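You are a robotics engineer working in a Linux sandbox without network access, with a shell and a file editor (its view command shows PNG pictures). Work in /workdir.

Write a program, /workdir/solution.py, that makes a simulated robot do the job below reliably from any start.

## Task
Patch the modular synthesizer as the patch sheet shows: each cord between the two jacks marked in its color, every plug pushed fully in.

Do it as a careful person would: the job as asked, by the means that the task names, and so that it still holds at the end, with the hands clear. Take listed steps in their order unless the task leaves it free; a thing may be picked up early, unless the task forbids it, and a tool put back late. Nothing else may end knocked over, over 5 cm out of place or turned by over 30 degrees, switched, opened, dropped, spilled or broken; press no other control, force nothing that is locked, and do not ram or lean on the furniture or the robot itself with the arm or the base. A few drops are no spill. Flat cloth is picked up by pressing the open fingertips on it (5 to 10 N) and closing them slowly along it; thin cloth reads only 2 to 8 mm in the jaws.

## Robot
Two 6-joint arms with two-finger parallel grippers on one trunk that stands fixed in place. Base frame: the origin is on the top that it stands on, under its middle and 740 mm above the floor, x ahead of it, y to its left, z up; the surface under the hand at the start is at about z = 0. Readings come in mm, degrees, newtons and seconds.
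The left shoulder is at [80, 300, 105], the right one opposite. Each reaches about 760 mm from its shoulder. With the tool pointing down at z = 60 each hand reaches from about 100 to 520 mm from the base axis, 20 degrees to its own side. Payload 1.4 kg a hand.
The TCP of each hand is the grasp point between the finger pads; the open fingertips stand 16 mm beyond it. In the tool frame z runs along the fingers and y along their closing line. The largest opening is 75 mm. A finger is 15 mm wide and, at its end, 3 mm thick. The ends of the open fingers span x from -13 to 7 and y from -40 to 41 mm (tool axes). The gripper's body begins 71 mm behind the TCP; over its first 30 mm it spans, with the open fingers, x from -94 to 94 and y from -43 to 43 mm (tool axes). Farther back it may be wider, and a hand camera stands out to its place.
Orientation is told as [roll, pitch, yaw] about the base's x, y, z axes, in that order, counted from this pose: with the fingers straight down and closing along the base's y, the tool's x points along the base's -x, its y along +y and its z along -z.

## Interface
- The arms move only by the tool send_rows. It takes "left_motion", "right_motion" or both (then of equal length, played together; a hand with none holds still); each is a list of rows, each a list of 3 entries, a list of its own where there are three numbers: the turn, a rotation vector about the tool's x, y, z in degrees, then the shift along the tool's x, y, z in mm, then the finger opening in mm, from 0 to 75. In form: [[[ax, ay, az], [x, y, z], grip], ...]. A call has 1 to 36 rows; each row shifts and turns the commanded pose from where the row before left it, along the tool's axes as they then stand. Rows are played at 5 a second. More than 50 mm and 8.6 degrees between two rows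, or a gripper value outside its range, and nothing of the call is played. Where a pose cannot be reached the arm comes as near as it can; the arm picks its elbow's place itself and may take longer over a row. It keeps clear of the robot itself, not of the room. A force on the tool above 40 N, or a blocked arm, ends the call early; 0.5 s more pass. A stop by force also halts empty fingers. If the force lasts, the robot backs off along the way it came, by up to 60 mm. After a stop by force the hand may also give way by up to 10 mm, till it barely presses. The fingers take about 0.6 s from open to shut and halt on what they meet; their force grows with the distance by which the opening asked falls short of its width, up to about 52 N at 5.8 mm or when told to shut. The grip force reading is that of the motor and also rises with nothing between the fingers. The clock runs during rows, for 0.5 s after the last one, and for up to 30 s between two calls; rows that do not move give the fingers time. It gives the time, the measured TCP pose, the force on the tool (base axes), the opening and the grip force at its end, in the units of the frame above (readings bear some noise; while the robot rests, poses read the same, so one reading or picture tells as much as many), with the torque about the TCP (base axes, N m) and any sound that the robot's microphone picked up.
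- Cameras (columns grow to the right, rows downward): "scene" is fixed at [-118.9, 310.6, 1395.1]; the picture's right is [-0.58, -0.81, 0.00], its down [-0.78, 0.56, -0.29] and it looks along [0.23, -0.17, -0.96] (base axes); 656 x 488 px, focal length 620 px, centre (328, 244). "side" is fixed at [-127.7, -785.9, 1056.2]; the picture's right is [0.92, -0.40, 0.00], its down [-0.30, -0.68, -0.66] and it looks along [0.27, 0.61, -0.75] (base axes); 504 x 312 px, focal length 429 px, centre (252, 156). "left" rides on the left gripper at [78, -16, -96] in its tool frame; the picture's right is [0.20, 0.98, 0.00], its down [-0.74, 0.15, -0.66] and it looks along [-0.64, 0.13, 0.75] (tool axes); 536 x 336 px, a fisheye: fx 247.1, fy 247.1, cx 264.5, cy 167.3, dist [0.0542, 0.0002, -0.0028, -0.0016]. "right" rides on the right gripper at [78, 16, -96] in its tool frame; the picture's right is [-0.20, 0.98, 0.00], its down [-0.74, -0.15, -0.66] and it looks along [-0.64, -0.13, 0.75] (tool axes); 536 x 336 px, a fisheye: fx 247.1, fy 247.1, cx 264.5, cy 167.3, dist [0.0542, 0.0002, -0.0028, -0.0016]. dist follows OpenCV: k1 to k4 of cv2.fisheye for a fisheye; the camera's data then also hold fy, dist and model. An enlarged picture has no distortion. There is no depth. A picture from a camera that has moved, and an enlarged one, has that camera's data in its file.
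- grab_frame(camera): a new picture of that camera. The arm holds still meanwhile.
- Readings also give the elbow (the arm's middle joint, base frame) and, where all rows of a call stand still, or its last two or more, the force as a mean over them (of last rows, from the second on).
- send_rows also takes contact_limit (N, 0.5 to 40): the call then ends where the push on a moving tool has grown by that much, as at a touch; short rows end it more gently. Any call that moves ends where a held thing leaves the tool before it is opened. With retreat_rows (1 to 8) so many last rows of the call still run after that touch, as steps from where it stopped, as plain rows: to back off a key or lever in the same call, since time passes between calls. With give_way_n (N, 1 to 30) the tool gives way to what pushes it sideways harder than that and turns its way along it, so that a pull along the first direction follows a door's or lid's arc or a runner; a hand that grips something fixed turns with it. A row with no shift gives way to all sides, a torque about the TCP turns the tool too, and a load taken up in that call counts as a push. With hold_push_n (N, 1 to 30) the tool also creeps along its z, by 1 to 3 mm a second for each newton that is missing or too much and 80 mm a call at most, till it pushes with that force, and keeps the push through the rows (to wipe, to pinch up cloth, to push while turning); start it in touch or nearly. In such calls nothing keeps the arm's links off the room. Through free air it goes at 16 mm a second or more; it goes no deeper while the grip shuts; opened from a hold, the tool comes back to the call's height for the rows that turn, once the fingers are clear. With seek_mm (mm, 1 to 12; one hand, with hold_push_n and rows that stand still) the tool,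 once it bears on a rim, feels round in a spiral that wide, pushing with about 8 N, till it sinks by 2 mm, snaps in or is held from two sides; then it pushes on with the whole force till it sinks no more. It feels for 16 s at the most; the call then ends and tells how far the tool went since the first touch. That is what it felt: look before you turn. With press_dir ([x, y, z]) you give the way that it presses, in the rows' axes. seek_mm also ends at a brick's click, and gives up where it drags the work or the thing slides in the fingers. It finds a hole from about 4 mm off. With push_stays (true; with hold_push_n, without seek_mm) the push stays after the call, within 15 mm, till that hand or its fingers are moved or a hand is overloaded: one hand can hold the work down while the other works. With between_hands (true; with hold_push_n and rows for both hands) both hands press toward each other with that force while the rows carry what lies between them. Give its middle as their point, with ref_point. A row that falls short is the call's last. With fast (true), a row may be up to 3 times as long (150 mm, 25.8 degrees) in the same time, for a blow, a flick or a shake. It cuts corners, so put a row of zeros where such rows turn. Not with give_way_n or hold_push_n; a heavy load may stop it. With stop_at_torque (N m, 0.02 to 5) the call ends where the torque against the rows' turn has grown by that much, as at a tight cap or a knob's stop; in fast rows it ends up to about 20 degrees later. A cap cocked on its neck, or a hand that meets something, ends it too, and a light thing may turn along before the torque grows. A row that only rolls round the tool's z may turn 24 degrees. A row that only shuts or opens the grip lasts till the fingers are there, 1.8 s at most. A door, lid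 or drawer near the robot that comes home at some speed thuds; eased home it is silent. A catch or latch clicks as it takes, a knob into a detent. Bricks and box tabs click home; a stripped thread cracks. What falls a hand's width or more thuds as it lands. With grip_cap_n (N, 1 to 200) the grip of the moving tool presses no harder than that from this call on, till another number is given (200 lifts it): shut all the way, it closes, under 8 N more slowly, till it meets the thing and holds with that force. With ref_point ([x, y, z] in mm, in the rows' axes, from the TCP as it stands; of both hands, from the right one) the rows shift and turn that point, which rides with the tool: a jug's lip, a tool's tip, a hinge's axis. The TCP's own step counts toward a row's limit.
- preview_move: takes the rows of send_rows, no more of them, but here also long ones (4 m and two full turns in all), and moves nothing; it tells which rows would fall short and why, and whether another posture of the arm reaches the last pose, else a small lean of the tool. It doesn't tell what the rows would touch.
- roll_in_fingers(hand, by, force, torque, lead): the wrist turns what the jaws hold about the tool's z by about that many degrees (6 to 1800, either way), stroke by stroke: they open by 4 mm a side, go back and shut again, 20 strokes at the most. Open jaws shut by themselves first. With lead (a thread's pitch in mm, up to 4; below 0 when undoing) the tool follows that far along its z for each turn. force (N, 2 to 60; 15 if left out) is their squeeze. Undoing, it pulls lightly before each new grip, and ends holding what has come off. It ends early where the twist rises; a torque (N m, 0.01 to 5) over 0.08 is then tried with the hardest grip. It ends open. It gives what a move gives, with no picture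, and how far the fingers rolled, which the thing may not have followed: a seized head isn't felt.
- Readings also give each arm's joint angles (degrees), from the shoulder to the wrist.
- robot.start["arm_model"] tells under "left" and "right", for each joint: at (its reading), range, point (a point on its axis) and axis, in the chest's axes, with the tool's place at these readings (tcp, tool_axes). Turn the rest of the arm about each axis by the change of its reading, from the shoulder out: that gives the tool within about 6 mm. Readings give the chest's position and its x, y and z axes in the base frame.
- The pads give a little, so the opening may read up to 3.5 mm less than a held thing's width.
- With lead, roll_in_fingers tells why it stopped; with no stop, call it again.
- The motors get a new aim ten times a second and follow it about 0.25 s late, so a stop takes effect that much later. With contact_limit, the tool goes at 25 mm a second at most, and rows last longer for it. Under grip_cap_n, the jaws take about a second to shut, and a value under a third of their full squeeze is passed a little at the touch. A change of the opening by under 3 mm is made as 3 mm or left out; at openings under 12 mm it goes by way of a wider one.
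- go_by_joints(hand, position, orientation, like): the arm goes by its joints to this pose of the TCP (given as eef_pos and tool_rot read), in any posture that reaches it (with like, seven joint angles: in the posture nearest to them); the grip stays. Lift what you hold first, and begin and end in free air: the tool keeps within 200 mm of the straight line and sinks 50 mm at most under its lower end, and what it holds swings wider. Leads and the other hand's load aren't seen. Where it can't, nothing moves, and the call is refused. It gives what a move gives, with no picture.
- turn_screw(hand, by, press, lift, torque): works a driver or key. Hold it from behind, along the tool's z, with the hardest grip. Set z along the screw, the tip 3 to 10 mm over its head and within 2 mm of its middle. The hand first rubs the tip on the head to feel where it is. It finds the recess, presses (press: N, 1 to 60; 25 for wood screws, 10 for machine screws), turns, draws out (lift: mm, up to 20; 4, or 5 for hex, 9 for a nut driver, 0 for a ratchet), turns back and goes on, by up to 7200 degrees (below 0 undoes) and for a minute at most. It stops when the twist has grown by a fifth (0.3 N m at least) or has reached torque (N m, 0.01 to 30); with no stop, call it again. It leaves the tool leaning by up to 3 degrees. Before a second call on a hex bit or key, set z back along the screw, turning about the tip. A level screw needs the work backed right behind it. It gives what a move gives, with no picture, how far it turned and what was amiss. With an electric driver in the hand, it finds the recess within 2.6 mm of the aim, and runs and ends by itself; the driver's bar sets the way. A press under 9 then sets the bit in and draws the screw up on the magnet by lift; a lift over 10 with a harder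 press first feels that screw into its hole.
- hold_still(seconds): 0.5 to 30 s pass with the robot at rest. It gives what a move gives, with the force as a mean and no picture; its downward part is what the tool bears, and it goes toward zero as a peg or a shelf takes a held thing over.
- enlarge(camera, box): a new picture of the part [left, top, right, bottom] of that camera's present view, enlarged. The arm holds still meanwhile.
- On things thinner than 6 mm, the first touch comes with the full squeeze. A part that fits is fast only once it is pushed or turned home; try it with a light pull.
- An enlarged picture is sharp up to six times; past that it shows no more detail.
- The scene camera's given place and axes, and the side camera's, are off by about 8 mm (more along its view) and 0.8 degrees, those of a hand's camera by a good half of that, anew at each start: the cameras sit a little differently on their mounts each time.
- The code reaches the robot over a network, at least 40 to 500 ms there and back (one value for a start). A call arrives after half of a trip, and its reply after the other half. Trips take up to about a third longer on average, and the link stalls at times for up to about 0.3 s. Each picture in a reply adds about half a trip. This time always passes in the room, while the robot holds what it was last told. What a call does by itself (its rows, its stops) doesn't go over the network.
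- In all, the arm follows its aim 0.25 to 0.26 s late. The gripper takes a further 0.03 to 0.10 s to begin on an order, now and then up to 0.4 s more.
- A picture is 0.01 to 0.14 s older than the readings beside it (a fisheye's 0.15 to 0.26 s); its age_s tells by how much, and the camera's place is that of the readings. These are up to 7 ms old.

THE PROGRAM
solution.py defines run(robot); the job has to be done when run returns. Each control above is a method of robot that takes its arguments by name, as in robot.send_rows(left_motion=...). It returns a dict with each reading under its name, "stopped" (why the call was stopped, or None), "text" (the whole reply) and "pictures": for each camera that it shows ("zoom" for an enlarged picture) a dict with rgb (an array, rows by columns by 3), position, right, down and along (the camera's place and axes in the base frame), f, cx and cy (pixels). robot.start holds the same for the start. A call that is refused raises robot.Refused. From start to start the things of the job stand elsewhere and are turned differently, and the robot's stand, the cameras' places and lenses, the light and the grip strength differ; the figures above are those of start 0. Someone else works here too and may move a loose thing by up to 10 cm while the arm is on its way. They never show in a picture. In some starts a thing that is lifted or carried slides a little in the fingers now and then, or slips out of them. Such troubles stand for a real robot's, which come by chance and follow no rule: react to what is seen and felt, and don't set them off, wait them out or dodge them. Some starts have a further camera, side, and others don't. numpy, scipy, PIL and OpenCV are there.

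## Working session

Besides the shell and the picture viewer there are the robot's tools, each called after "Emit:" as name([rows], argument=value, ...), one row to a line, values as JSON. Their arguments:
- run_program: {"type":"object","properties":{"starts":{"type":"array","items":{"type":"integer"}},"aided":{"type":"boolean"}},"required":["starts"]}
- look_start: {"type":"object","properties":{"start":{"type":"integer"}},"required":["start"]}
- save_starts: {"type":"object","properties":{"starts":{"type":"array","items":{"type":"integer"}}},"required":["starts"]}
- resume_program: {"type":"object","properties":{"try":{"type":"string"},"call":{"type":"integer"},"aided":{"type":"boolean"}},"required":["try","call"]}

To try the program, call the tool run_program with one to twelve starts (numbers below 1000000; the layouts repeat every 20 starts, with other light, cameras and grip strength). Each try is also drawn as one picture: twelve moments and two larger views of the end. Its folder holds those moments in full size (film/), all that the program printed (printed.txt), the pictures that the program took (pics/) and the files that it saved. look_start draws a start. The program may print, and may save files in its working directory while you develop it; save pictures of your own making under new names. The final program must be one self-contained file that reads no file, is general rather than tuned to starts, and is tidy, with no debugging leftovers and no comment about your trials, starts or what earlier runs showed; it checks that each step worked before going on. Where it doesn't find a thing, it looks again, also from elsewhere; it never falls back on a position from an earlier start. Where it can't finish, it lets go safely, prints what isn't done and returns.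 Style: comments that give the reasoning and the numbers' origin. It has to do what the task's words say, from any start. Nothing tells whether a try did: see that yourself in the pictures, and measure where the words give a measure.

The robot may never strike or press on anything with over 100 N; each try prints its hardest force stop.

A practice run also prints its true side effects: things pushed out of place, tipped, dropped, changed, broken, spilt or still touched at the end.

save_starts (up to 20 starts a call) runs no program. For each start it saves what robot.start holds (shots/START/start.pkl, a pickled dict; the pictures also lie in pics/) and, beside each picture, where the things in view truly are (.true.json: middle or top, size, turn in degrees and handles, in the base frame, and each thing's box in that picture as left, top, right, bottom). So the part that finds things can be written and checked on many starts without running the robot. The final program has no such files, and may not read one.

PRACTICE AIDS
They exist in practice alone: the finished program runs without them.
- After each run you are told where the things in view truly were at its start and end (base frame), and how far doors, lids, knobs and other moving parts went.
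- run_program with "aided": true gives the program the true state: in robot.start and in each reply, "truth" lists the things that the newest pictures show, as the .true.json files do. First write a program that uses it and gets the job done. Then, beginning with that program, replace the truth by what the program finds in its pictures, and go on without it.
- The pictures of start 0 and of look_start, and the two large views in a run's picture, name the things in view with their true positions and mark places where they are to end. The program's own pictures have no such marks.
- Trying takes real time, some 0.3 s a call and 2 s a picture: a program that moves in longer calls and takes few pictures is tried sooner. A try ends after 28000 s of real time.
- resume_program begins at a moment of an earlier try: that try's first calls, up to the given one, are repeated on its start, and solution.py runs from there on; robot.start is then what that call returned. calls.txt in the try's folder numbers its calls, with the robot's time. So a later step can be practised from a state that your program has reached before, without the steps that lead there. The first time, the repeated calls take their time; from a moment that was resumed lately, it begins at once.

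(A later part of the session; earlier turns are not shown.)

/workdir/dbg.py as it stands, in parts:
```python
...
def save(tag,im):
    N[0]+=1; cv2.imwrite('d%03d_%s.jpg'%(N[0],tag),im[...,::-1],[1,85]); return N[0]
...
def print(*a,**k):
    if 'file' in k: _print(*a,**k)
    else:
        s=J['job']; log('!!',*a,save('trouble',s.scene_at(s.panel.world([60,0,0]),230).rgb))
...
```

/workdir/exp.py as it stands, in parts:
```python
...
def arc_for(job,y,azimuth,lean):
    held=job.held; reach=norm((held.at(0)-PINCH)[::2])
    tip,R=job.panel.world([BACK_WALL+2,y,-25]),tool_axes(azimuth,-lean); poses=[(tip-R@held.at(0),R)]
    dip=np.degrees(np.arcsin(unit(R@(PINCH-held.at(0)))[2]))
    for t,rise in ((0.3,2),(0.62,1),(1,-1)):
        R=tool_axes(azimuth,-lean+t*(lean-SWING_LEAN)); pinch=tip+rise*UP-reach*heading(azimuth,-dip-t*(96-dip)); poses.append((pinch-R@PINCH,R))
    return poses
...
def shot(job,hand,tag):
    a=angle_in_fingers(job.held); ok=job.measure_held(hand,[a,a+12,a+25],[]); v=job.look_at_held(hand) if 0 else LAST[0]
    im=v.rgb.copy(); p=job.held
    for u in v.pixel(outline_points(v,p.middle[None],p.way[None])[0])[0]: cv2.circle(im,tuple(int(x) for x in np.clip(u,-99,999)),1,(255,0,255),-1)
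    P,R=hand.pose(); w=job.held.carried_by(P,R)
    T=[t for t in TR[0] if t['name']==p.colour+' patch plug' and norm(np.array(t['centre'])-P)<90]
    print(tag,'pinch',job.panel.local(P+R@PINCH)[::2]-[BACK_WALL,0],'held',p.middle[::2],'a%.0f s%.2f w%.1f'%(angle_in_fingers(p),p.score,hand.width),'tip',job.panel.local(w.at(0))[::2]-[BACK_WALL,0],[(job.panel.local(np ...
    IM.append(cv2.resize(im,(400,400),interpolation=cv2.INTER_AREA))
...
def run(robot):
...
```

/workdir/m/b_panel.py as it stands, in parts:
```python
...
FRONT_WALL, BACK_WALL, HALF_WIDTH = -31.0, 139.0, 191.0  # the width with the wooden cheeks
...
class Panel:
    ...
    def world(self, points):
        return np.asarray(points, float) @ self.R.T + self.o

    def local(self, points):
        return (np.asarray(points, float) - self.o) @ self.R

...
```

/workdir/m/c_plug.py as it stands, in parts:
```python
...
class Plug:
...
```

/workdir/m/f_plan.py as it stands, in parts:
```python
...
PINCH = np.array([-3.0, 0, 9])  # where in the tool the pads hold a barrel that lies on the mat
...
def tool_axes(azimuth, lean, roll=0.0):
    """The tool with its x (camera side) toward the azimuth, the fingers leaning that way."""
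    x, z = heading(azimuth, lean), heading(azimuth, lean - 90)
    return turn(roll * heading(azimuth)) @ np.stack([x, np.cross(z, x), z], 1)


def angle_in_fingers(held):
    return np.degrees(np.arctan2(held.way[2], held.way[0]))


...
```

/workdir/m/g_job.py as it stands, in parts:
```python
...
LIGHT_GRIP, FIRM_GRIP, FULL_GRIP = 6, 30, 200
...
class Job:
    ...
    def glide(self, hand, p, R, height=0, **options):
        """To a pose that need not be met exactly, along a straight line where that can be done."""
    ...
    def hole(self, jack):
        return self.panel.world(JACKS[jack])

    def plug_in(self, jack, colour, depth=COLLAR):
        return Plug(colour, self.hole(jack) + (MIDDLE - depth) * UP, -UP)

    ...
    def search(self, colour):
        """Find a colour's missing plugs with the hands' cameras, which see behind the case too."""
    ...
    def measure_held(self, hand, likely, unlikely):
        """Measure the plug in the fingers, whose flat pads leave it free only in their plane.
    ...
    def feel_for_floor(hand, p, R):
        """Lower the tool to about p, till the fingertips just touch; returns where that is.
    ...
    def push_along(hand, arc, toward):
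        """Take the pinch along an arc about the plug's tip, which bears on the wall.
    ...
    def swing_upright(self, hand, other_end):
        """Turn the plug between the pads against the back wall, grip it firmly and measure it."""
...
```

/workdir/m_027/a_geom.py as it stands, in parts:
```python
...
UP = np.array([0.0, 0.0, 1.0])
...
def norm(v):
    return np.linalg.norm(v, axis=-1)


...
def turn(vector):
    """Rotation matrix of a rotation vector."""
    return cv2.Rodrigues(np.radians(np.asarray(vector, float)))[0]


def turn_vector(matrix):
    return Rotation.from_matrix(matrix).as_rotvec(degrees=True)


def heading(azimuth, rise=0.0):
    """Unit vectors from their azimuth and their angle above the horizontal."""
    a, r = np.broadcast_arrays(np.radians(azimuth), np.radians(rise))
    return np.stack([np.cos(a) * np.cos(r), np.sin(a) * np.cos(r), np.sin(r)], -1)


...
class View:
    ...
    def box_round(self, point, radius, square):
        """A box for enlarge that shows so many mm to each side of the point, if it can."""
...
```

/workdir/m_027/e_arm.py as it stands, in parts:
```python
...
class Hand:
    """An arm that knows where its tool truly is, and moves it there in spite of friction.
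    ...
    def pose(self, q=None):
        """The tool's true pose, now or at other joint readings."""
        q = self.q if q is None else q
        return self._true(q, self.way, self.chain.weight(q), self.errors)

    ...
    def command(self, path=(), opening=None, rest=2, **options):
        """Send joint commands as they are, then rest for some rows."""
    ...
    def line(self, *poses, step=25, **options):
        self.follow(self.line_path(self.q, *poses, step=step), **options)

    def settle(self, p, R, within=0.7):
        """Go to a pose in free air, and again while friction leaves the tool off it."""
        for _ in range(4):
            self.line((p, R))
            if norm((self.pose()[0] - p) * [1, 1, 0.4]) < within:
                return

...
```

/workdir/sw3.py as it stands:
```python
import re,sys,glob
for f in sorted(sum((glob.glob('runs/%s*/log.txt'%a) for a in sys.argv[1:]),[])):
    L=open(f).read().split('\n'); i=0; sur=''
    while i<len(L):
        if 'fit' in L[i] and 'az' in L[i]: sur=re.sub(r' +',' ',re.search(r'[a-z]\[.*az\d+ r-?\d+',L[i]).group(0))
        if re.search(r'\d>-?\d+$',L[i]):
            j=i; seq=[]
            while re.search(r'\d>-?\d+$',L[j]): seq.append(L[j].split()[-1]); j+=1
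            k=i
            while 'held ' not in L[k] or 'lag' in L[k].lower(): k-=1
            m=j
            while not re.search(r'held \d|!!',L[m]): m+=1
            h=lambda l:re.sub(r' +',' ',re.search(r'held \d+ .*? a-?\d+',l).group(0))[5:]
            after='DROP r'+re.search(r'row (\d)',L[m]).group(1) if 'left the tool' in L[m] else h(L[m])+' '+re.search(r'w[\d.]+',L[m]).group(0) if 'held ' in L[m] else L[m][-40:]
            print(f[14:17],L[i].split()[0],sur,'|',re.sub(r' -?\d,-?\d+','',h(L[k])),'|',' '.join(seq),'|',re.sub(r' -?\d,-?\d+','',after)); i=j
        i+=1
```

View /workdir/runs/030_start712/m.png

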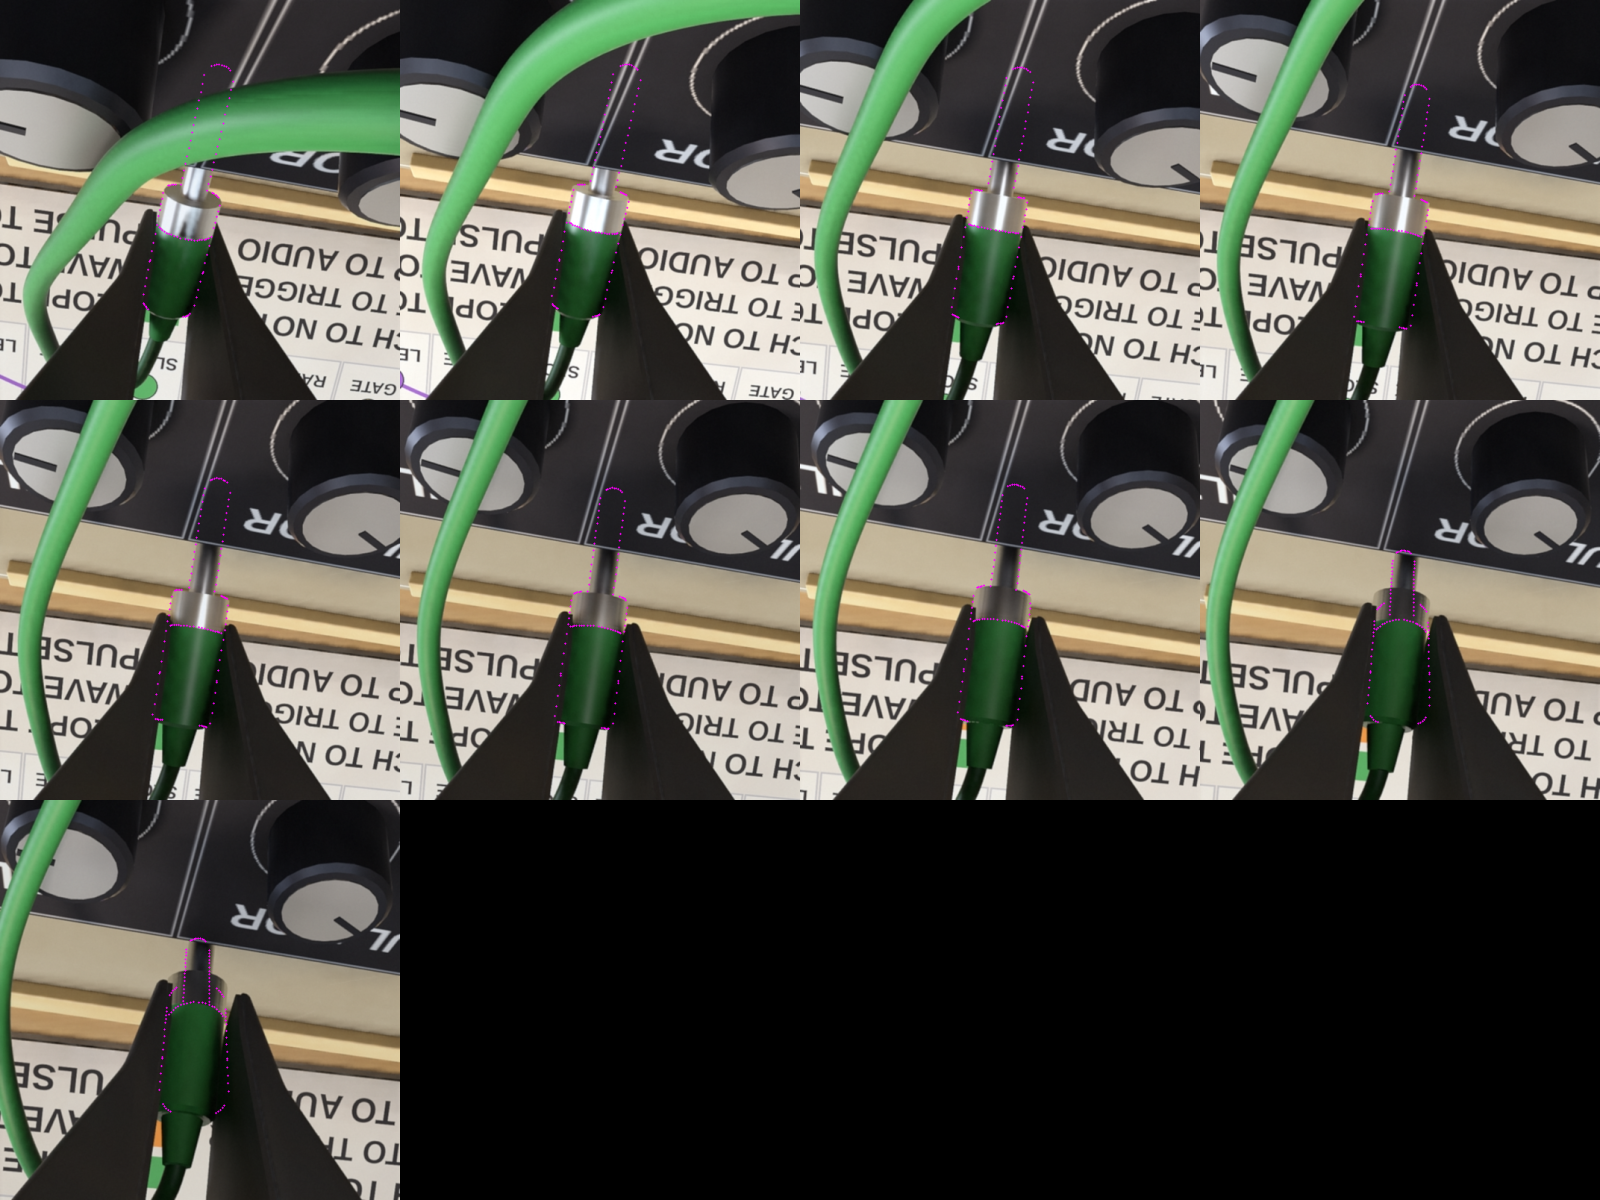

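```bash
cd /workdir; cat > exp_body.py <<'EOF'
arc=arc_for(job,y,azimuth,lean); toward=heading(azimuth)
_ln=Hand.line
def ln(h,*a,_ln=_ln,job=job,**k):
    _ln(h,*a,**k)
    if k.get('push'): P,R=h.pose(); print('%.1f'%norm(k['push'][1]),job.panel.local(P+R@PINCH)[::2]-[BACK_WALL,0],h.width,h.reply['left_grasp_force'],h.reply['time'])
Hand.line=ln
try: job.push_along(hand,arc,toward)
finally: shot(job,hand,'end')
EOF
```

```text
(no output)
```

Emit:
resume_program(try="028_start712", call=520, aided=true)

```text
start 712: the program ran to its end; ended at 1041 s after 9 calls; force stops 0; side effects: none; picture: runs/031_start712/film.png
truly, at the start (base frame, mm): red patch cord middle [367.0, -253.0, 12.0]; red patch plug middle [239.0, -229.0, 16.0], turned -92.0 degrees; red patch plug middle [238.0, -269.0, 16.0], turned -92.0 degrees; yellow patch cord middle [382.0, 317.0, 12.0]; yellow patch plug middle [255.0, 341.0, 16.0], turned -92.0 degrees; yellow patch plug middle [253.0, 301.0, 16.0], turned -92.0 degrees; blue patch cord middle [386.0, 477.0, 12.0]; blue patch plug middle [259.0, 501.0, 16.0], turned -92.0 degrees; blue patch plug middle [258.0, 461.0, 16.0], turned -92.0 degrees; green patch cord middle [384.0, 397.0, 12.0]; green patch plug middle [257.0, 421.0, 16.0], turned -92.0 degrees; green patch plug middle [256.0, 381.0, 16.0], turned -92.0 degrees; orange patch cord middle [364.0, -333.0, 12.0]; orange patch plug middle [237.0, -309.0, 16.0], turned -92.0 degrees; orange patch plug middle [236.0, -349.0, 16.0], turned -92.0 degrees; purple patch cord middle [369.0, -173.0, 12.0]
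truly, at the end (base frame, mm): red patch cord middle [328.0, 206.0, 96.0]; red patch plug middle [256.0, 230.0, 67.0], turned -71.0 degrees; red patch plug middle [300.0, 141.0, 67.0], turned -37.0 degrees; yellow patch cord middle [262.0, 73.0, 97.0]; yellow patch plug middle [297.0, 52.0, 67.0], turned -132.0 degrees; yellow patch plug middle [255.0, 185.0, 67.0], turned -81.0 degrees; blue patch cord middle [387.0, 477.0, 12.0]; blue patch plug middle [259.0, 501.0, 16.0], turned -92.0 degrees; blue patch plug middle [258.0, 460.0, 16.0], turned -91.0 degrees; green patch cord middle [349.0, 27.0, 89.0]; green patch plug middle [445.0, 3.0, 16.0], turned 59.0 degrees; green patch plug middle [254.0, 141.0, 80.0], turned -107.0 degrees; orange patch cord middle [364.0, -333.0, 12.0]; orange patch plug middle [237.0, -309.0, 16.0], turned -91.0 degrees; orange patch plug middle [236.0, -349.0, 16.0], turned -92.0 degrees; purple patch cord middle [369.0, -173.0, 12.0]
lean 37 -34.134269892862875 slant 3.8835558424591454 tip [144.9 -90.9 -30.1]
1.5 [35.3  8.9] 13.3 9.6 1032.0
2.2 [27.8 13.9] 13.3 5.3 1033.8
2.1 [22.5 18. ] 13.3 5.3 1035.4
2.4 [17.8 20.9] 13.3 5.2 1036.9
2.8 [13.  22.7] 13.3 5.3 1038.3
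end pinch [-15.4  17.6] held [-0.3  4.3] a38 s0.20 w0.0 tip [-44.5 -22.5] []
TROUBLE the left arm stopped (stopped in row 4 (left hand): the held thing left the tool; the comm
```

```bash
cd /workdir; cat > exp_body.py <<'EOF'
G=C.get('grip',6)
arc=arc_for(job,y,azimuth,lean); toward=heading(azimuth)
if G!=6: hand.command(rest=3,grip_cap_n=G)
pinches = np.array([p + R @ PINCH for p, R in arc]); out=[]
stations, spin, force = pinches @ toward, turn_vector(arc[-1][1] @ arc[0][1].T), 1.5*G/6
try:
    for _ in range(20):
        p, R = hand.pose()
        now = (p + R @ PINCH) @ toward
        if now > stations[-1] - C.get('short',2.5): break
        goal = min(max(now, stations[0]) + 7, stations[-1])
        pinch = pinches[0] + (goal - stations[0]) * toward
        pinch[2] = np.interp(goal - 3, stations, pinches[:, 2])-C.get('press',0)*np.interp(goal,stations[[0,-1]],[0,1])
        R = turn(spin * np.interp(goal, stations[[0, -1]], [0, 1])) @ arc[0][1]
        hand.line((pinch - R @ PINCH, R), step=4, free=False, push=(PINCH, force * toward))
        lag = (pinch - R @ PINCH - hand.pose()[0]) @ toward
        P,R=hand.pose(); out.append('%.1f>%.0f/%.0f'%(force,*(job.panel.local(P+R@PINCH)[::2]-[BACK_WALL,0])))
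        force += np.clip(0.18 * lag, -0.7, min(0.7, 5.5*G/6 - force))
    hand.command(rest=4, grip_cap_n=FIRM_GRIP)
    clear=arc[-1][0]-16*toward+4*UP,arc[-1][1]
    hand.line(clear,free=False); job.glide(hand,clear[0]+20*UP,clear[1])
    job.held.middle = job.held.middle + [-4, 0, 2]; job.held.way=heading(0,50)
finally: print(*out); shot(job,hand,'end')
EOF
echo '{"start":712,"run":"028_start712","hand":0,"survey":43,"held":47,"grip":10}' > exp.json; python3 - <<'EOF'
import re,numpy as np,subprocess
t=subprocess.run('python3 sw3.py 026 027 028',shell=True,capture_output=True,text=True,cwd='/workdir').stdout
rows=[]
for l in t.split('\n'):
    P=l.split('|')
    if len(P)<4: continue
    a=re.search(r'\[\s*(-?\d+)\s+(-?\d+)\] a(-?\d+)',P[1]); b=re.search(r'\[\s*(-?\d+)\s+(-?\d+)\] a(-?\d+) w([\d.]+)',P[3])
    if not a: continue
    F=[float(x.split('>')[0]) for x in P[2].split()]
    ok=bool(b) and float(b.group(4))>11.5
    rows.append([*map(float,a.groups()),max(F),*(map(float,b.groups()[:3]) if ok else [np.nan]*3)])
R=np.array(rows); np.save('/tmp/sw.npy',R); print(len(R),np.isnan(R[:,4]).sum())
n=np.array([-0.737,0.675]); d0=-(R[:,:2]-[-6,16])@n
rear=R[:,4:6]-11*np.c_[np.cos(np.radians(R[:,6])),np.sin(np.radians(R[:,6]))]
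dm=-(R[:,4:6]-[-6,16])@n; dr=-(rear-[-6,16])@n
np.set_printoptions(precision=1,suppress=True,linewidth=200)
print('margin mid',np.nanpercentile(dm,[0,5,25,50,75,95]),'rear',np.nanpercentile(dr,[0,5,25,50,75,95]))
for name,col,edges in (('x0',R[:,0],[-20,-7.5,-5.5,-3.5,-1.5,10]),('z0',R[:,1],[-5,5.5,8.5,11.5,13.5,30]),('a0',R[:,2],[-30,5,15,22,50]),('F',R[:,3],[0,2.05,2.6,3.2,4,6]),('d0',d0,[-9,2,4,6,8,20])):
    for lo,hi in zip(edges,edges[1:]):
        m=(col>lo)&(col<=hi)
        if m.sum(): print(name,lo,hi,'n',m.sum(),'drop',np.isnan(R[m,4]).sum(),'F %.1f rear %.1f creep'%(R[m,3].mean(),np.nanmean(dr[m])),np.nanmean(R[m,4:6]-R[m,:2],0),'a%.0f'%np.nanmean(R[m,6]))
EOF
```

```text
289 36
margin mid [-8.4 -5.3 -2.3 -0.2  2.6  6.1] rear [-6.7 -2.5  0.4  2.7  6.2  9.7]
x0 -20 -7.5 n 26 drop 10 F 3.0 rear -1.3 creep [-2.8  3.1] a59
x0 -7.5 -5.5 n 94 drop 13 F 2.7 rear 1.2 creep [-3.9  4.3] a63
x0 -5.5 -3.5 n 105 drop 9 F 2.8 rear 3.8 creep [-3.8  4. ] a65
x0 -3.5 -1.5 n 47 drop 2 F 2.8 rear 6.0 creep [-3.6  3.6] a65
x0 -1.5 10 n 17 drop 2 F 3.0 rear 7.7 creep [-4.3  4.1] a69
z0 -5 5.5 n 33 drop 8 F 3.4 rear 8.2 creep [-3.8  4.2] a64
z0 5.5 8.5 n 72 drop 5 F 2.8 rear 4.6 creep [-3.9  4. ] a65
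z0 8.5 11.5 n 133 drop 14 F 2.7 rear 2.8 creep [-3.6  4. ] a65
z0 11.5 13.5 n 34 drop 5 F 3.0 rear 0.1 creep [-4.   3.6] a61
z0 13.5 30 n 17 drop 4 F 2.8 rear -2.0 creep [-3.5  3.9] a62
a0 -30 5 n 51 drop 8 F 3.5 rear 3.0 creep [-4.   3.8] a63
a0 5 15 n 58 drop 9 F 3.2 rear 2.8 creep [-4.1  3.7] a64
a0 15 22 n 38 drop 7 F 3.1 rear 3.3 creep [-4.2  3.7] a63
a0 22 50 n 142 drop 12 F 2.4 rear 3.5 creep [-3.5  4.2] a65
F 0 2.05 n 81 drop 7 F 1.7 rear 3.7 creep [-3.2  3.9] a65
F 2.05 2.6 n 58 drop 3 F 2.3 rear 2.3 creep [-3.9  4.4] a65
F 2.6 3.2 n 53 drop 6 F 2.9 rear 3.1 creep [-3.8  3.8] a64
F 3.2 4 n 60 drop 10 F 3.6 rear 2.9 creep [-4.2  4. ] a63
F 4 6 n 37 drop 10 F 4.6 rear 4.8 creep [-4.2  3.5] a65
d0 -9 2 n 27 drop 8 F 3.1 rear -1.9 creep [-3.2  2.7] a60
d0 2 4 n 53 drop 9 F 2.7 rear 0.4 creep [-3.8  4.5] a64
d0 4 6 n 90 drop 9 F 2.7 rear 2.1 creep [-3.9  4.3] a64
d0 6 8 n 71 drop 5 F 2.7 rear 4.9 creep [-3.6  3.5] a65
d0 8 20 n 48 drop 5 F 3.2 rear 7.9 creep [-4.  4.] a67
```

Emit:
resume_program(try="028_start712", call=520, aided=true)

```text
start 712: the program ran to its end; ended at 1051 s after 16 calls; force stops 0; side effects: patch green a is still touched; patch green is still touched; picture: runs/032_start712/film.png
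truly, at the start (base frame, mm): red patch cord middle [367.0, -253.0, 12.0]; red patch plug middle [239.0, -229.0, 16.0], turned -92.0 degrees; red patch plug middle [238.0, -269.0, 16.0], turned -92.0 degrees; yellow patch cord middle [382.0, 317.0, 12.0]; yellow patch plug middle [255.0, 341.0, 16.0], turned -92.0 degrees; yellow patch plug middle [253.0, 301.0, 16.0], turned -92.0 degrees; blue patch cord middle [386.0, 477.0, 12.0]; blue patch plug middle [259.0, 501.0, 16.0], turned -92.0 degrees; blue patch plug middle [258.0, 461.0, 16.0], turned -92.0 degrees; green patch cord middle [384.0, 397.0, 12.0]; green patch plug middle [257.0, 421.0, 16.0], turned -92.0 degrees; green patch plug middle [256.0, 381.0, 16.0], turned -92.0 degrees; orange patch cord middle [364.0, -333.0, 12.0]; orange patch plug middle [237.0, -309.0, 16.0], turned -92.0 degrees; orange patch plug middle [236.0, -349.0, 16.0], turned -92.0 degrees; purple patch cord middle [369.0, -173.0, 12.0]
truly, at the end (base frame, mm): red patch cord middle [328.0, 206.0, 96.0]; red patch plug middle [256.0, 230.0, 67.0], turned -72.0 degrees; red patch plug middle [300.0, 141.0, 67.0], turned -37.0 degrees; yellow patch cord middle [262.0, 73.0, 97.0]; yellow patch plug middle [297.0, 52.0, 67.0], turned -132.0 degrees; yellow patch plug middle [255.0, 186.0, 67.0], turned -81.0 degrees; blue patch cord middle [387.0, 477.0, 12.0]; blue patch plug middle [259.0, 501.0, 16.0], turned -92.0 degrees; blue patch plug middle [258.0, 461.0, 16.0], turned -91.0 degrees; green patch cord middle [336.0, 28.0, 111.0]; green patch plug middle [401.0, -10.0, 95.0], turned -136.0 degrees; green patch plug middle [254.0, 141.0, 80.0], turned -107.0 degrees; orange patch cord middle [364.0, -333.0, 12.0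]; orange patch plug middle [237.0, -309.0, 16.0], turned -91.0 degrees; orange patch plug middle [236.0, -349.0, 16.0], turned -92.0 degrees; purple patch cord middle [369.0, -173.0, 12.0]
lean 37 -34.134269892862875 slant 3.8835558424591454 tip [144.9 -90.9 -30.1]
2.5>34/9 2.9>26/14 2.8>22/18 3.3>19/21 3.9>15/22 4.6>13/22 5.3>9/23 5.8>3/24 6.0>-0/24 6.5>-3/24
end pinch [11.4 44.2] held [-7.  5.] a67 s0.27 w12.9 tip [13.4 -0.5] [(array([18.9, 34. ]), 1)]
```

```bash
cd /workdir; cp exp_body.py exp_swing.py; cat > exp_body.py <<'EOF'
arc=arc_for(job,y,azimuth,lean); toward=heading(azimuth)
hand.command(rest=3,grip_cap_n=200)
p,R=arc[0]
for F in (4,6,8,9,10,11,12,14):
    hand.line((p+5*toward,R),step=4,free=False,push=(PINCH,F*toward))
    P,Q=hand.pose()
    r=robot.enlarge(camera='scene',box=job.scene.box_round(job.panel.world([0,100,0]),150,False))
    print(F,job.panel.local(P+Q@PINCH)[::2]-[BACK_WALL,0],hand.force,[t['centre'][:2] for t in r['truth'] if t['name'] in('red patch plug','yellow patch plug')])
EOF
```

```text
(no output)
```

Emit:
resume_program(try="028_start712", call=520, aided=true)

```text
start 712: the program ran to its end; ended at 1045 s after 18 calls; force stops 0; side effects: patch green a is still touched; patch green is still touched; picture: runs/033_start712/film.png
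truly, at the start (base frame, mm): red patch cord middle [367.0, -253.0, 12.0]; red patch plug middle [239.0, -229.0, 16.0], turned -92.0 degrees; red patch plug middle [238.0, -269.0, 16.0], turned -92.0 degrees; yellow patch cord middle [382.0, 317.0, 12.0]; yellow patch plug middle [255.0, 341.0, 16.0], turned -92.0 degrees; yellow patch plug middle [253.0, 301.0, 16.0], turned -92.0 degrees; blue patch cord middle [386.0, 477.0, 12.0]; blue patch plug middle [259.0, 501.0, 16.0], turned -92.0 degrees; blue patch plug middle [258.0, 461.0, 16.0], turned -92.0 degrees; green patch cord middle [384.0, 397.0, 12.0]; green patch plug middle [257.0, 421.0, 16.0], turned -92.0 degrees; green patch plug middle [256.0, 381.0, 16.0], turned -92.0 degrees; orange patch cord middle [364.0, -333.0, 12.0]; orange patch plug middle [237.0, -309.0, 16.0], turned -92.0 degrees; orange patch plug middle [236.0, -349.0, 16.0], turned -92.0 degrees; purple patch cord middle [369.0, -173.0, 12.0]
truly, at the end (base frame, mm): red patch cord middle [328.0, 206.0, 96.0]; red patch plug middle [256.0, 230.0, 67.0], turned -72.0 degrees; red patch plug middle [300.0, 141.0, 67.0], turned -37.0 degrees; yellow patch cord middle [262.0, 73.0, 97.0]; yellow patch plug middle [297.0, 52.0, 67.0], turned -132.0 degrees; yellow patch plug middle [255.0, 186.0, 67.0], turned -81.0 degrees; blue patch cord middle [387.0, 477.0, 12.0]; blue patch plug middle [259.0, 501.0, 16.0], turned -92.0 degrees; blue patch plug middle [258.0, 460.0, 16.0], turned -91.0 degrees; green patch cord middle [338.0, 26.0, 105.0]; green patch plug middle [411.0, -12.0, 60.0], turned -132.0 degrees; green patch plug middle [254.0, 141.0, 80.0], turned -108.0 degrees; orange patch cord middle [364.0, -333.0, 12.0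]; orange patch plug middle [237.0, -309.0, 16.0], turned -91.0 degrees; orange patch plug middle [236.0, -349.0, 16.0], turned -92.0 degrees; purple patch cord middle [369.0, -173.0, 12.0]
lean 37 -34.13450627323862 slant 3.9412400230903586 tip [144.9 -91.  -30.2]
4 [36.8  3.2] [ 7.4 -1.6  0.1] [[256.0, 230.0], [300.0, 141.0], [297.0, 52.0], [255.0, 185.0]]
6 [34.8  3.2] [ 5.7  0.8 -3.9] [[256.0, 230.0], [300.0, 141.0], [297.0, 52.0], [255.0, 185.0]]
8 [34.   3.3] [ 8.5  0.3 -2.8] [[256.0, 230.0], [300.0, 141.0], [297.0, 52.0], [255.0, 186.0]]
9 [32.8  4. ] [ 7.7  1.1 -1. ] [[256.0, 230.0], [300.0, 141.0], [297.0, 52.0], [255.0, 186.0]]
10 [32.1  4.1] [11.8 -2.7  1.5] [[256.0, 230.0], [300.0, 141.0], [297.0, 52.0], [255.0, 186.0]]
11 [31.9  4.4] [ 8.4 -1.3 -0.9] [[256.0, 230.0], [300.0, 141.0], [297.0, 52.0], [255.0, 186.0]]
12 [30.   5.3] [ 9.2 -0.8 -0.8] [[256.0, 230.0], [300.0, 141.0], [297.0, 52.0], [255.0, 186.0]]
14 [29.4  5.3] [11.8 -3.7  1.2] [[256.0, 230.0], [300.0, 141.0], [297.0, 52.0], [255.0, 186.0]]
```

```bash
cd /workdir; cp exp_swing.py exp_body.py; echo '{"start":712,"run":"028_start712","hand":0,"survey":43,"held":47,"grip":14}' > exp.json; grep -n "" runs/028_start708/calls.txt | awk '/ 3[345][0-9]\./' | cut -d: -f2 | tr '\n' '|'; awk '$1>=270 && $1<=420' runs/028_start708/log.txt | cut -c1-100 | tr '\n' '|' | sed 's/  */ /g' | cut -c1-1300
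```

```text
141 331.1 s send_rows|142 331.7 s enlarge|143 337.0 s send_rows|144 338.7 s send_rows|145 340.4 s send_rows|146 342.4 s send_rows|147 344.7 s send_rows|148 346.6 s send_rows|149 348.5 s send_rows|150 349.4 s send_rows|151 350.7 s go_by_joints|152 351.3 s enlarge|153 353.6 s send_rows|154 355.5 s send_rows|155 357.9 s send_rows| 294 fit 9 r[ 37 -268 -40] az232 r-20 s0.38 [11, 13]| 299 fit 10 r[ 36 -269 -39] az230 r-18 s0.35 [10]| 310 floor -4.6 z34.9 e0.9 [-0.2 -3.1]| 315 held 11 [-4 13] 0,0 a15 s0.25 w12.9 a19 | 315 picked l p[ 35.9 -271.1 -2.9] f[ 1.5 -0.6 -1.2] w12.9| 331 held 12 [-4 14] -0,0 a15 s0.28 w12.9 a15 | 342 1.5>15| 345 0.8>9| 347 1.0>5| 348 1.6>0| 348 TEXT ['stopped in row 1 (left hand): the held thing left the tool; the commanded pose is now th| 351 !! Trying again: the left arm stopped (stopped in row 1 (left hand): the held thing left the to| 366 SURVEY 14 11/11 r[ 244 -149 -45] az256 r-1 z8 real 968| 366 pick l | 401 fit 15 r[ 243 -149 -45] az255 r-3 s0.32 [-2, 0]| 401 close 16 r[ 243 -149 -45] az254 r-2 z-1 r[ 243 -149 -45] az70 r7 z-4| 401 close 17 r[ 243 -149 -45] az74 r3 z1 r[ 243 -149 -45] az255 r-3 z0| 401 !! Trying again: the red plug is not as it was seen. 18| 416 SURVEY 19 11/11 r[ 243 -149 -45] az74 r3 z1 real 1011|
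```

Emit:
resume_program(try="028_start712", call=520, aided=true)

```text
start 712: the program ran to its end; ended at 1047 s after 13 calls; force stops 0; side effects: patch green is still touched; picture: runs/034_start712/film.png
truly, at the start (base frame, mm): red patch cord middle [367.0, -253.0, 12.0]; red patch plug middle [239.0, -229.0, 16.0], turned -92.0 degrees; red patch plug middle [238.0, -269.0, 16.0], turned -92.0 degrees; yellow patch cord middle [382.0, 317.0, 12.0]; yellow patch plug middle [255.0, 341.0, 16.0], turned -92.0 degrees; yellow patch plug middle [253.0, 301.0, 16.0], turned -92.0 degrees; blue patch cord middle [386.0, 477.0, 12.0]; blue patch plug middle [259.0, 501.0, 16.0], turned -92.0 degrees; blue patch plug middle [258.0, 461.0, 16.0], turned -92.0 degrees; green patch cord middle [384.0, 397.0, 12.0]; green patch plug middle [257.0, 421.0, 16.0], turned -92.0 degrees; green patch plug middle [256.0, 381.0, 16.0], turned -92.0 degrees; orange patch cord middle [364.0, -333.0, 12.0]; orange patch plug middle [237.0, -309.0, 16.0], turned -92.0 degrees; orange patch plug middle [236.0, -349.0, 16.0], turned -92.0 degrees; purple patch cord middle [369.0, -173.0, 12.0]
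truly, at the end (base frame, mm): red patch cord middle [328.0, 206.0, 96.0]; red patch plug middle [256.0, 230.0, 67.0], turned -72.0 degrees; red patch plug middle [300.0, 141.0, 67.0], turned -37.0 degrees; yellow patch cord middle [262.0, 73.0, 97.0]; yellow patch plug middle [297.0, 52.0, 67.0], turned -132.0 degrees; yellow patch plug middle [255.0, 186.0, 67.0], turned -81.0 degrees; blue patch cord middle [387.0, 477.0, 12.0]; blue patch plug middle [259.0, 501.0, 16.0], turned -92.0 degrees; blue patch plug middle [258.0, 460.0, 16.0], turned -91.0 degrees; green patch cord middle [343.0, 26.0, 91.0]; green patch plug middle [417.0, 0.0, 16.0], turned 39.0 degrees; green patch plug middle [254.0, 141.0, 80.0], turned -107.0 degrees; orange patch cord middle [364.0, -333.0, 12.0]; orange patch plug middle [237.0, -309.0, 16.0], turned -91.0 degrees; orange patch plug middle [236.0, -349.0, 16.0], turned -92.0 degrees; purple patch cord middle [369.0, -173.0, 12.0]
lean 37 -34.134269892862875 slant 3.8835558424591454 tip [144.9 -90.9 -30.1]
3.5>31/10 3.4>23/15 3.3>19/20 3.8>16/23 4.5>15/24 5.2>14/24 5.9>11/24 6.6>7/25
end pinch [-39.6  17.3] held [-9.7 -2.4] a36 s0.14 w0.0 tip [-67.6  -8.9] []
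TROUBLE the left arm stopped (stopped in row 4 (left hand): the held thing left the tool; the comm
```

```bash
cd /workdir; python3 - <<'EOF'
import re,numpy as np,subprocess
t=subprocess.run('python3 sw3.py 026 027 028',shell=True,capture_output=True,text=True,cwd='/workdir').stdout
rows=[]; last={}
for l in t.split('\n'):
    P=l.split('|')
    if len(P)<4: continue
    a=re.search(r'\[\s*(-?\d+)\s+(-?\d+)\] a(-?\d+)',P[1]); b=re.search(r'\[\s*(-?\d+)\s+(-?\d+)\] a(-?\d+) w([\d.]+)',P[3])
    if not a: continue
    F=np.array([list(map(float,x.split('>'))) for x in P[2].split()])
    ok=bool(b) and float(b.group(4))>11.5; key=(l[:3],P[0].split()[2][0])
    first=key not in last
    if not ok: last[key]=1
    x,z,an=map(float,a.groups())
    rows.append([x,z,an,F[:,0].max(),ok,first])
    if first and (not ok): print(l[:3],P[0].split()[1],P[0].split()[-2:],P[1],P[2],P[3])
R=np.array(rows); R=R[R[:,5]>0]; print(len(R))
for lo,hi in ((-5,4.5),(4.5,6.5),(6.5,8.5),(8.5,10.5),(10.5,12.5),(12.5,30)):
    print('z',lo,hi,*['| a%d-%d n%d d%d F%.1f'%(l,h,m.sum(),(R[m,4]==0).sum(),R[m,3].mean()) for l,h in((-30,15),(15,50)) for m in [(R[:,1]>lo)&(R[:,1]<=hi)&(R[:,2]>l)&(R[:,2]<=h)] if m.sum()])
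for lo,hi in ((-20,-7.5),(-7.5,-6.5),(-6.5,-5.5),(-5.5,-4.5),(-4.5,-3.5),(-3.5,-2.5),(-2.5,9)):
    m=(R[:,0]>lo)&(R[:,0]<=hi); print('x',lo,hi,m.sum(),(R[m,4]==0).sum(),'F%.1f'%R[m,3].mean())
EOF
grep -h " floor \|  fit " runs/028_start7*/log.txt | awk '/fit/{f=$0} /floor/{print f, "|", $0}' | wc -l
```

```text
500 885 ['az101', 'r-32']  53 [-9 8] a27   1.5>23 2.2>22 2.9>17 3.3>14 4.0>12   DROP r4
500 1692 ['az189', 'r-10']  113 [-6 10] a22   1.5>21 2.0>12 1.7>9 2.3>6 3.0>2 3.5>-1   DROP r3
507 1122 ['az115', 'r-11']  57 [-6 10] a-14   1.5>43 2.2>41 2.9>40 3.6>37 4.3>29 4.1>18 3.5>15   DROP r5
510 1721 ['az261', 'r-28']  83 [-10 13] a32   1.5>4 1.2>4 1.9>3 2.6>1   DROP r4
600 878 ['az128', 'r-10']  47 [-7 7] a11   1.5>26 1.3>20 1.5>16 2.1>12 2.6>3   DROP r4
607 580 ['az158', 'r-10']  33 [-7 13] a12   1.5>26 2.1>18 2.0>12 2.1>7 2.5>4 3.1>-1   DROP r2
607 1211 ['az137', 'r-12']  76 [-6 11] a-9   1.5>41 2.2>38 2.9>35 3.5>31 4.2>26 4.4>9   DROP r4
703 1892 ['az102', 'r-13']  90 [-2 3] a12   1.5>34 2.0>28 2.1>23 2.4>15 2.2>8   DROP r4
706 3886 ['az170', 'r15']  187 [-4 10] a9   1.5>30 2.0>25 2.4>23 3.1>20 3.8>18 4.5>13   DROP r4
708 342 ['az230', 'r-18']  12 [-4 14] a15   1.5>15 0.8>9 1.0>5 1.6>0   DROP r1
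712 1032 ['az141', 'r-10']  47 [-4 3] a11   1.5>34 1.9>28 2.1>24 2.6>20 3.2>13 3.2>10   DROP r4
234
z -5 4.5 | a-30-15 n11 d2 F3.5 | a15-50 n10 d0 F3.7
z 4.5 6.5 | a-30-15 n6 d0 F3.5 | a15-50 n9 d0 F2.9
z 6.5 8.5 | a-30-15 n14 d1 F3.4 | a15-50 n38 d1 F2.3
z 8.5 10.5 | a-30-15 n21 d2 F3.6 | a15-50 n71 d1 F2.3
z 10.5 12.5 | a-30-15 n15 d1 F2.9 | a15-50 n13 d0 F2.1
z 12.5 30 | a-30-15 n20 d2 F2.8 | a15-50 n6 d1 F1.9
x -20 -7.5 13 2 F2.4
x -7.5 -6.5 31 2 F2.5
x -6.5 -5.5 50 3 F2.8
x -5.5 -4.5 44 0 F2.4
x -4.5 -3.5 45 3 F3.0
x -3.5 -2.5 26 0 F2.6
x -2.5 9 25 1 F3.0
117
```

```bash
cd /workdir; cat > exp_body.py <<'EOF'
d=C.get('d',0); dz=C.get('dz',0)
p,R=hand.pose(); toward=heading(azimuth)
hand.line((p-25*toward+10*UP,R),free=False)
R=tool_axes(azimuth,C.get('lean',8)); p=job.panel.world([205,y,-45])-R@PINCH
hand.line((p+30*UP,R),free=False)
p=job.feel_for_floor(hand,p,R)
hand.command(opening=20,rest=4)
hand.settle(p+4*UP-d*toward,R,1)
p=job.feel_for_floor(hand,p-d*toward,R)
if dz: hand.settle(p+dz*UP,R,1)
hand.command(opening=0,rest=8,grip_cap_n=C.get('grip',6))
hand.line((p+25*UP,R),free=False)
job.held=Plug('green',np.array([-4.+d,0,6+dz]),heading(0,0)); job.measure_held(hand,[-12,0,12],[]); print('picked',job.held.middle,angle_in_fingers(job.held),job.held.score)
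LIGHT_GRIP=C.get('grip',6); globals()['LIGHT_GRIP']=LIGHT_GRIP
out=[]; _ln=Hand.line
def ln(h,*a,_ln=_ln,job=job,out=out,**k):
    _ln(h,*a,**k)
    if k.get('push'): P,R=h.pose(); out.append('%.1f>%.0f'%(norm(k['push'][1]),job.panel.local(P+R@PINCH)[0]-BACK_WALL))
Hand.line=ln
job.plan.standing={2:job.plug_in(2,'green',18)}
try: job.swing_upright(hand,job.hole(2))
finally: print(*out); print('end',job.held.middle,angle_in_fingers(job.held),job.held.score,hand.width)
EOF
echo '{"start":712,"run":"028_start712","hand":0,"survey":43,"held":47,"d":5}' > exp.json
```

```text
(no output)
```

Emit:
resume_program(try="028_start712", call=520)

```text
start 712: the program ran to its end; ended at 1032 s after 2 calls; force stops 0; side effects: patch green a is still touched; picture: runs/035_start712/film.png
truly, at the start (base frame, mm): red patch cord middle [367.0, -253.0, 12.0]; red patch plug middle [239.0, -229.0, 16.0], turned -92.0 degrees; red patch plug middle [238.0, -269.0, 16.0], turned -92.0 degrees; yellow patch cord middle [382.0, 317.0, 12.0]; yellow patch plug middle [255.0, 341.0, 16.0], turned -92.0 degrees; yellow patch plug middle [253.0, 301.0, 16.0], turned -92.0 degrees; blue patch cord middle [386.0, 477.0, 12.0]; blue patch plug middle [259.0, 501.0, 16.0], turned -92.0 degrees; blue patch plug middle [258.0, 461.0, 16.0], turned -92.0 degrees; green patch cord middle [384.0, 397.0, 12.0]; green patch plug middle [257.0, 421.0, 16.0], turned -92.0 degrees; green patch plug middle [256.0, 381.0, 16.0], turned -92.0 degrees; orange patch cord middle [364.0, -333.0, 12.0]; orange patch plug middle [237.0, -309.0, 16.0], turned -92.0 degrees; orange patch plug middle [236.0, -349.0, 16.0], turned -92.0 degrees; purple patch cord middle [369.0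, -173.0, 12.0]
truly, at the end (base frame, mm): red patch cord middle [328.0, 206.0, 96.0]; red patch plug middle [256.0, 230.0, 67.0], turned -71.0 degrees; red patch plug middle [300.0, 141.0, 67.0], turned -37.0 degrees; yellow patch cord middle [262.0, 73.0, 97.0]; yellow patch plug middle [297.0, 52.0, 67.0], turned -132.0 degrees; yellow patch plug middle [255.0, 185.0, 67.0], turned -81.0 degrees; blue patch cord middle [387.0, 477.0, 12.0]; blue patch plug middle [259.0, 501.0, 16.0], turned -92.0 degrees; blue patch plug middle [258.0, 460.0, 16.0], turned -91.0 degrees; green patch cord middle [358.0, 29.0, 112.0]; green patch plug middle [440.0, -12.0, 71.0], turned -129.0 degrees; green patch plug middle [254.0, 141.0, 80.0], turned -107.0 degrees; orange patch cord middle [364.0, -333.0, 12.0]; orange patch plug middle [237.0, -309.0, 16.0], turned -91.0 degrees; orange patch plug middle [236.0, -349.0, 16.0], turned -92.0 degrees; purple patch cord middle [369.0, -173.0, 12.0]
lean 37 -34.134269892862875 slant 3.8835558424591454 tip [144.9 -90.9 -30.1]
TROUBLE out of reach
```

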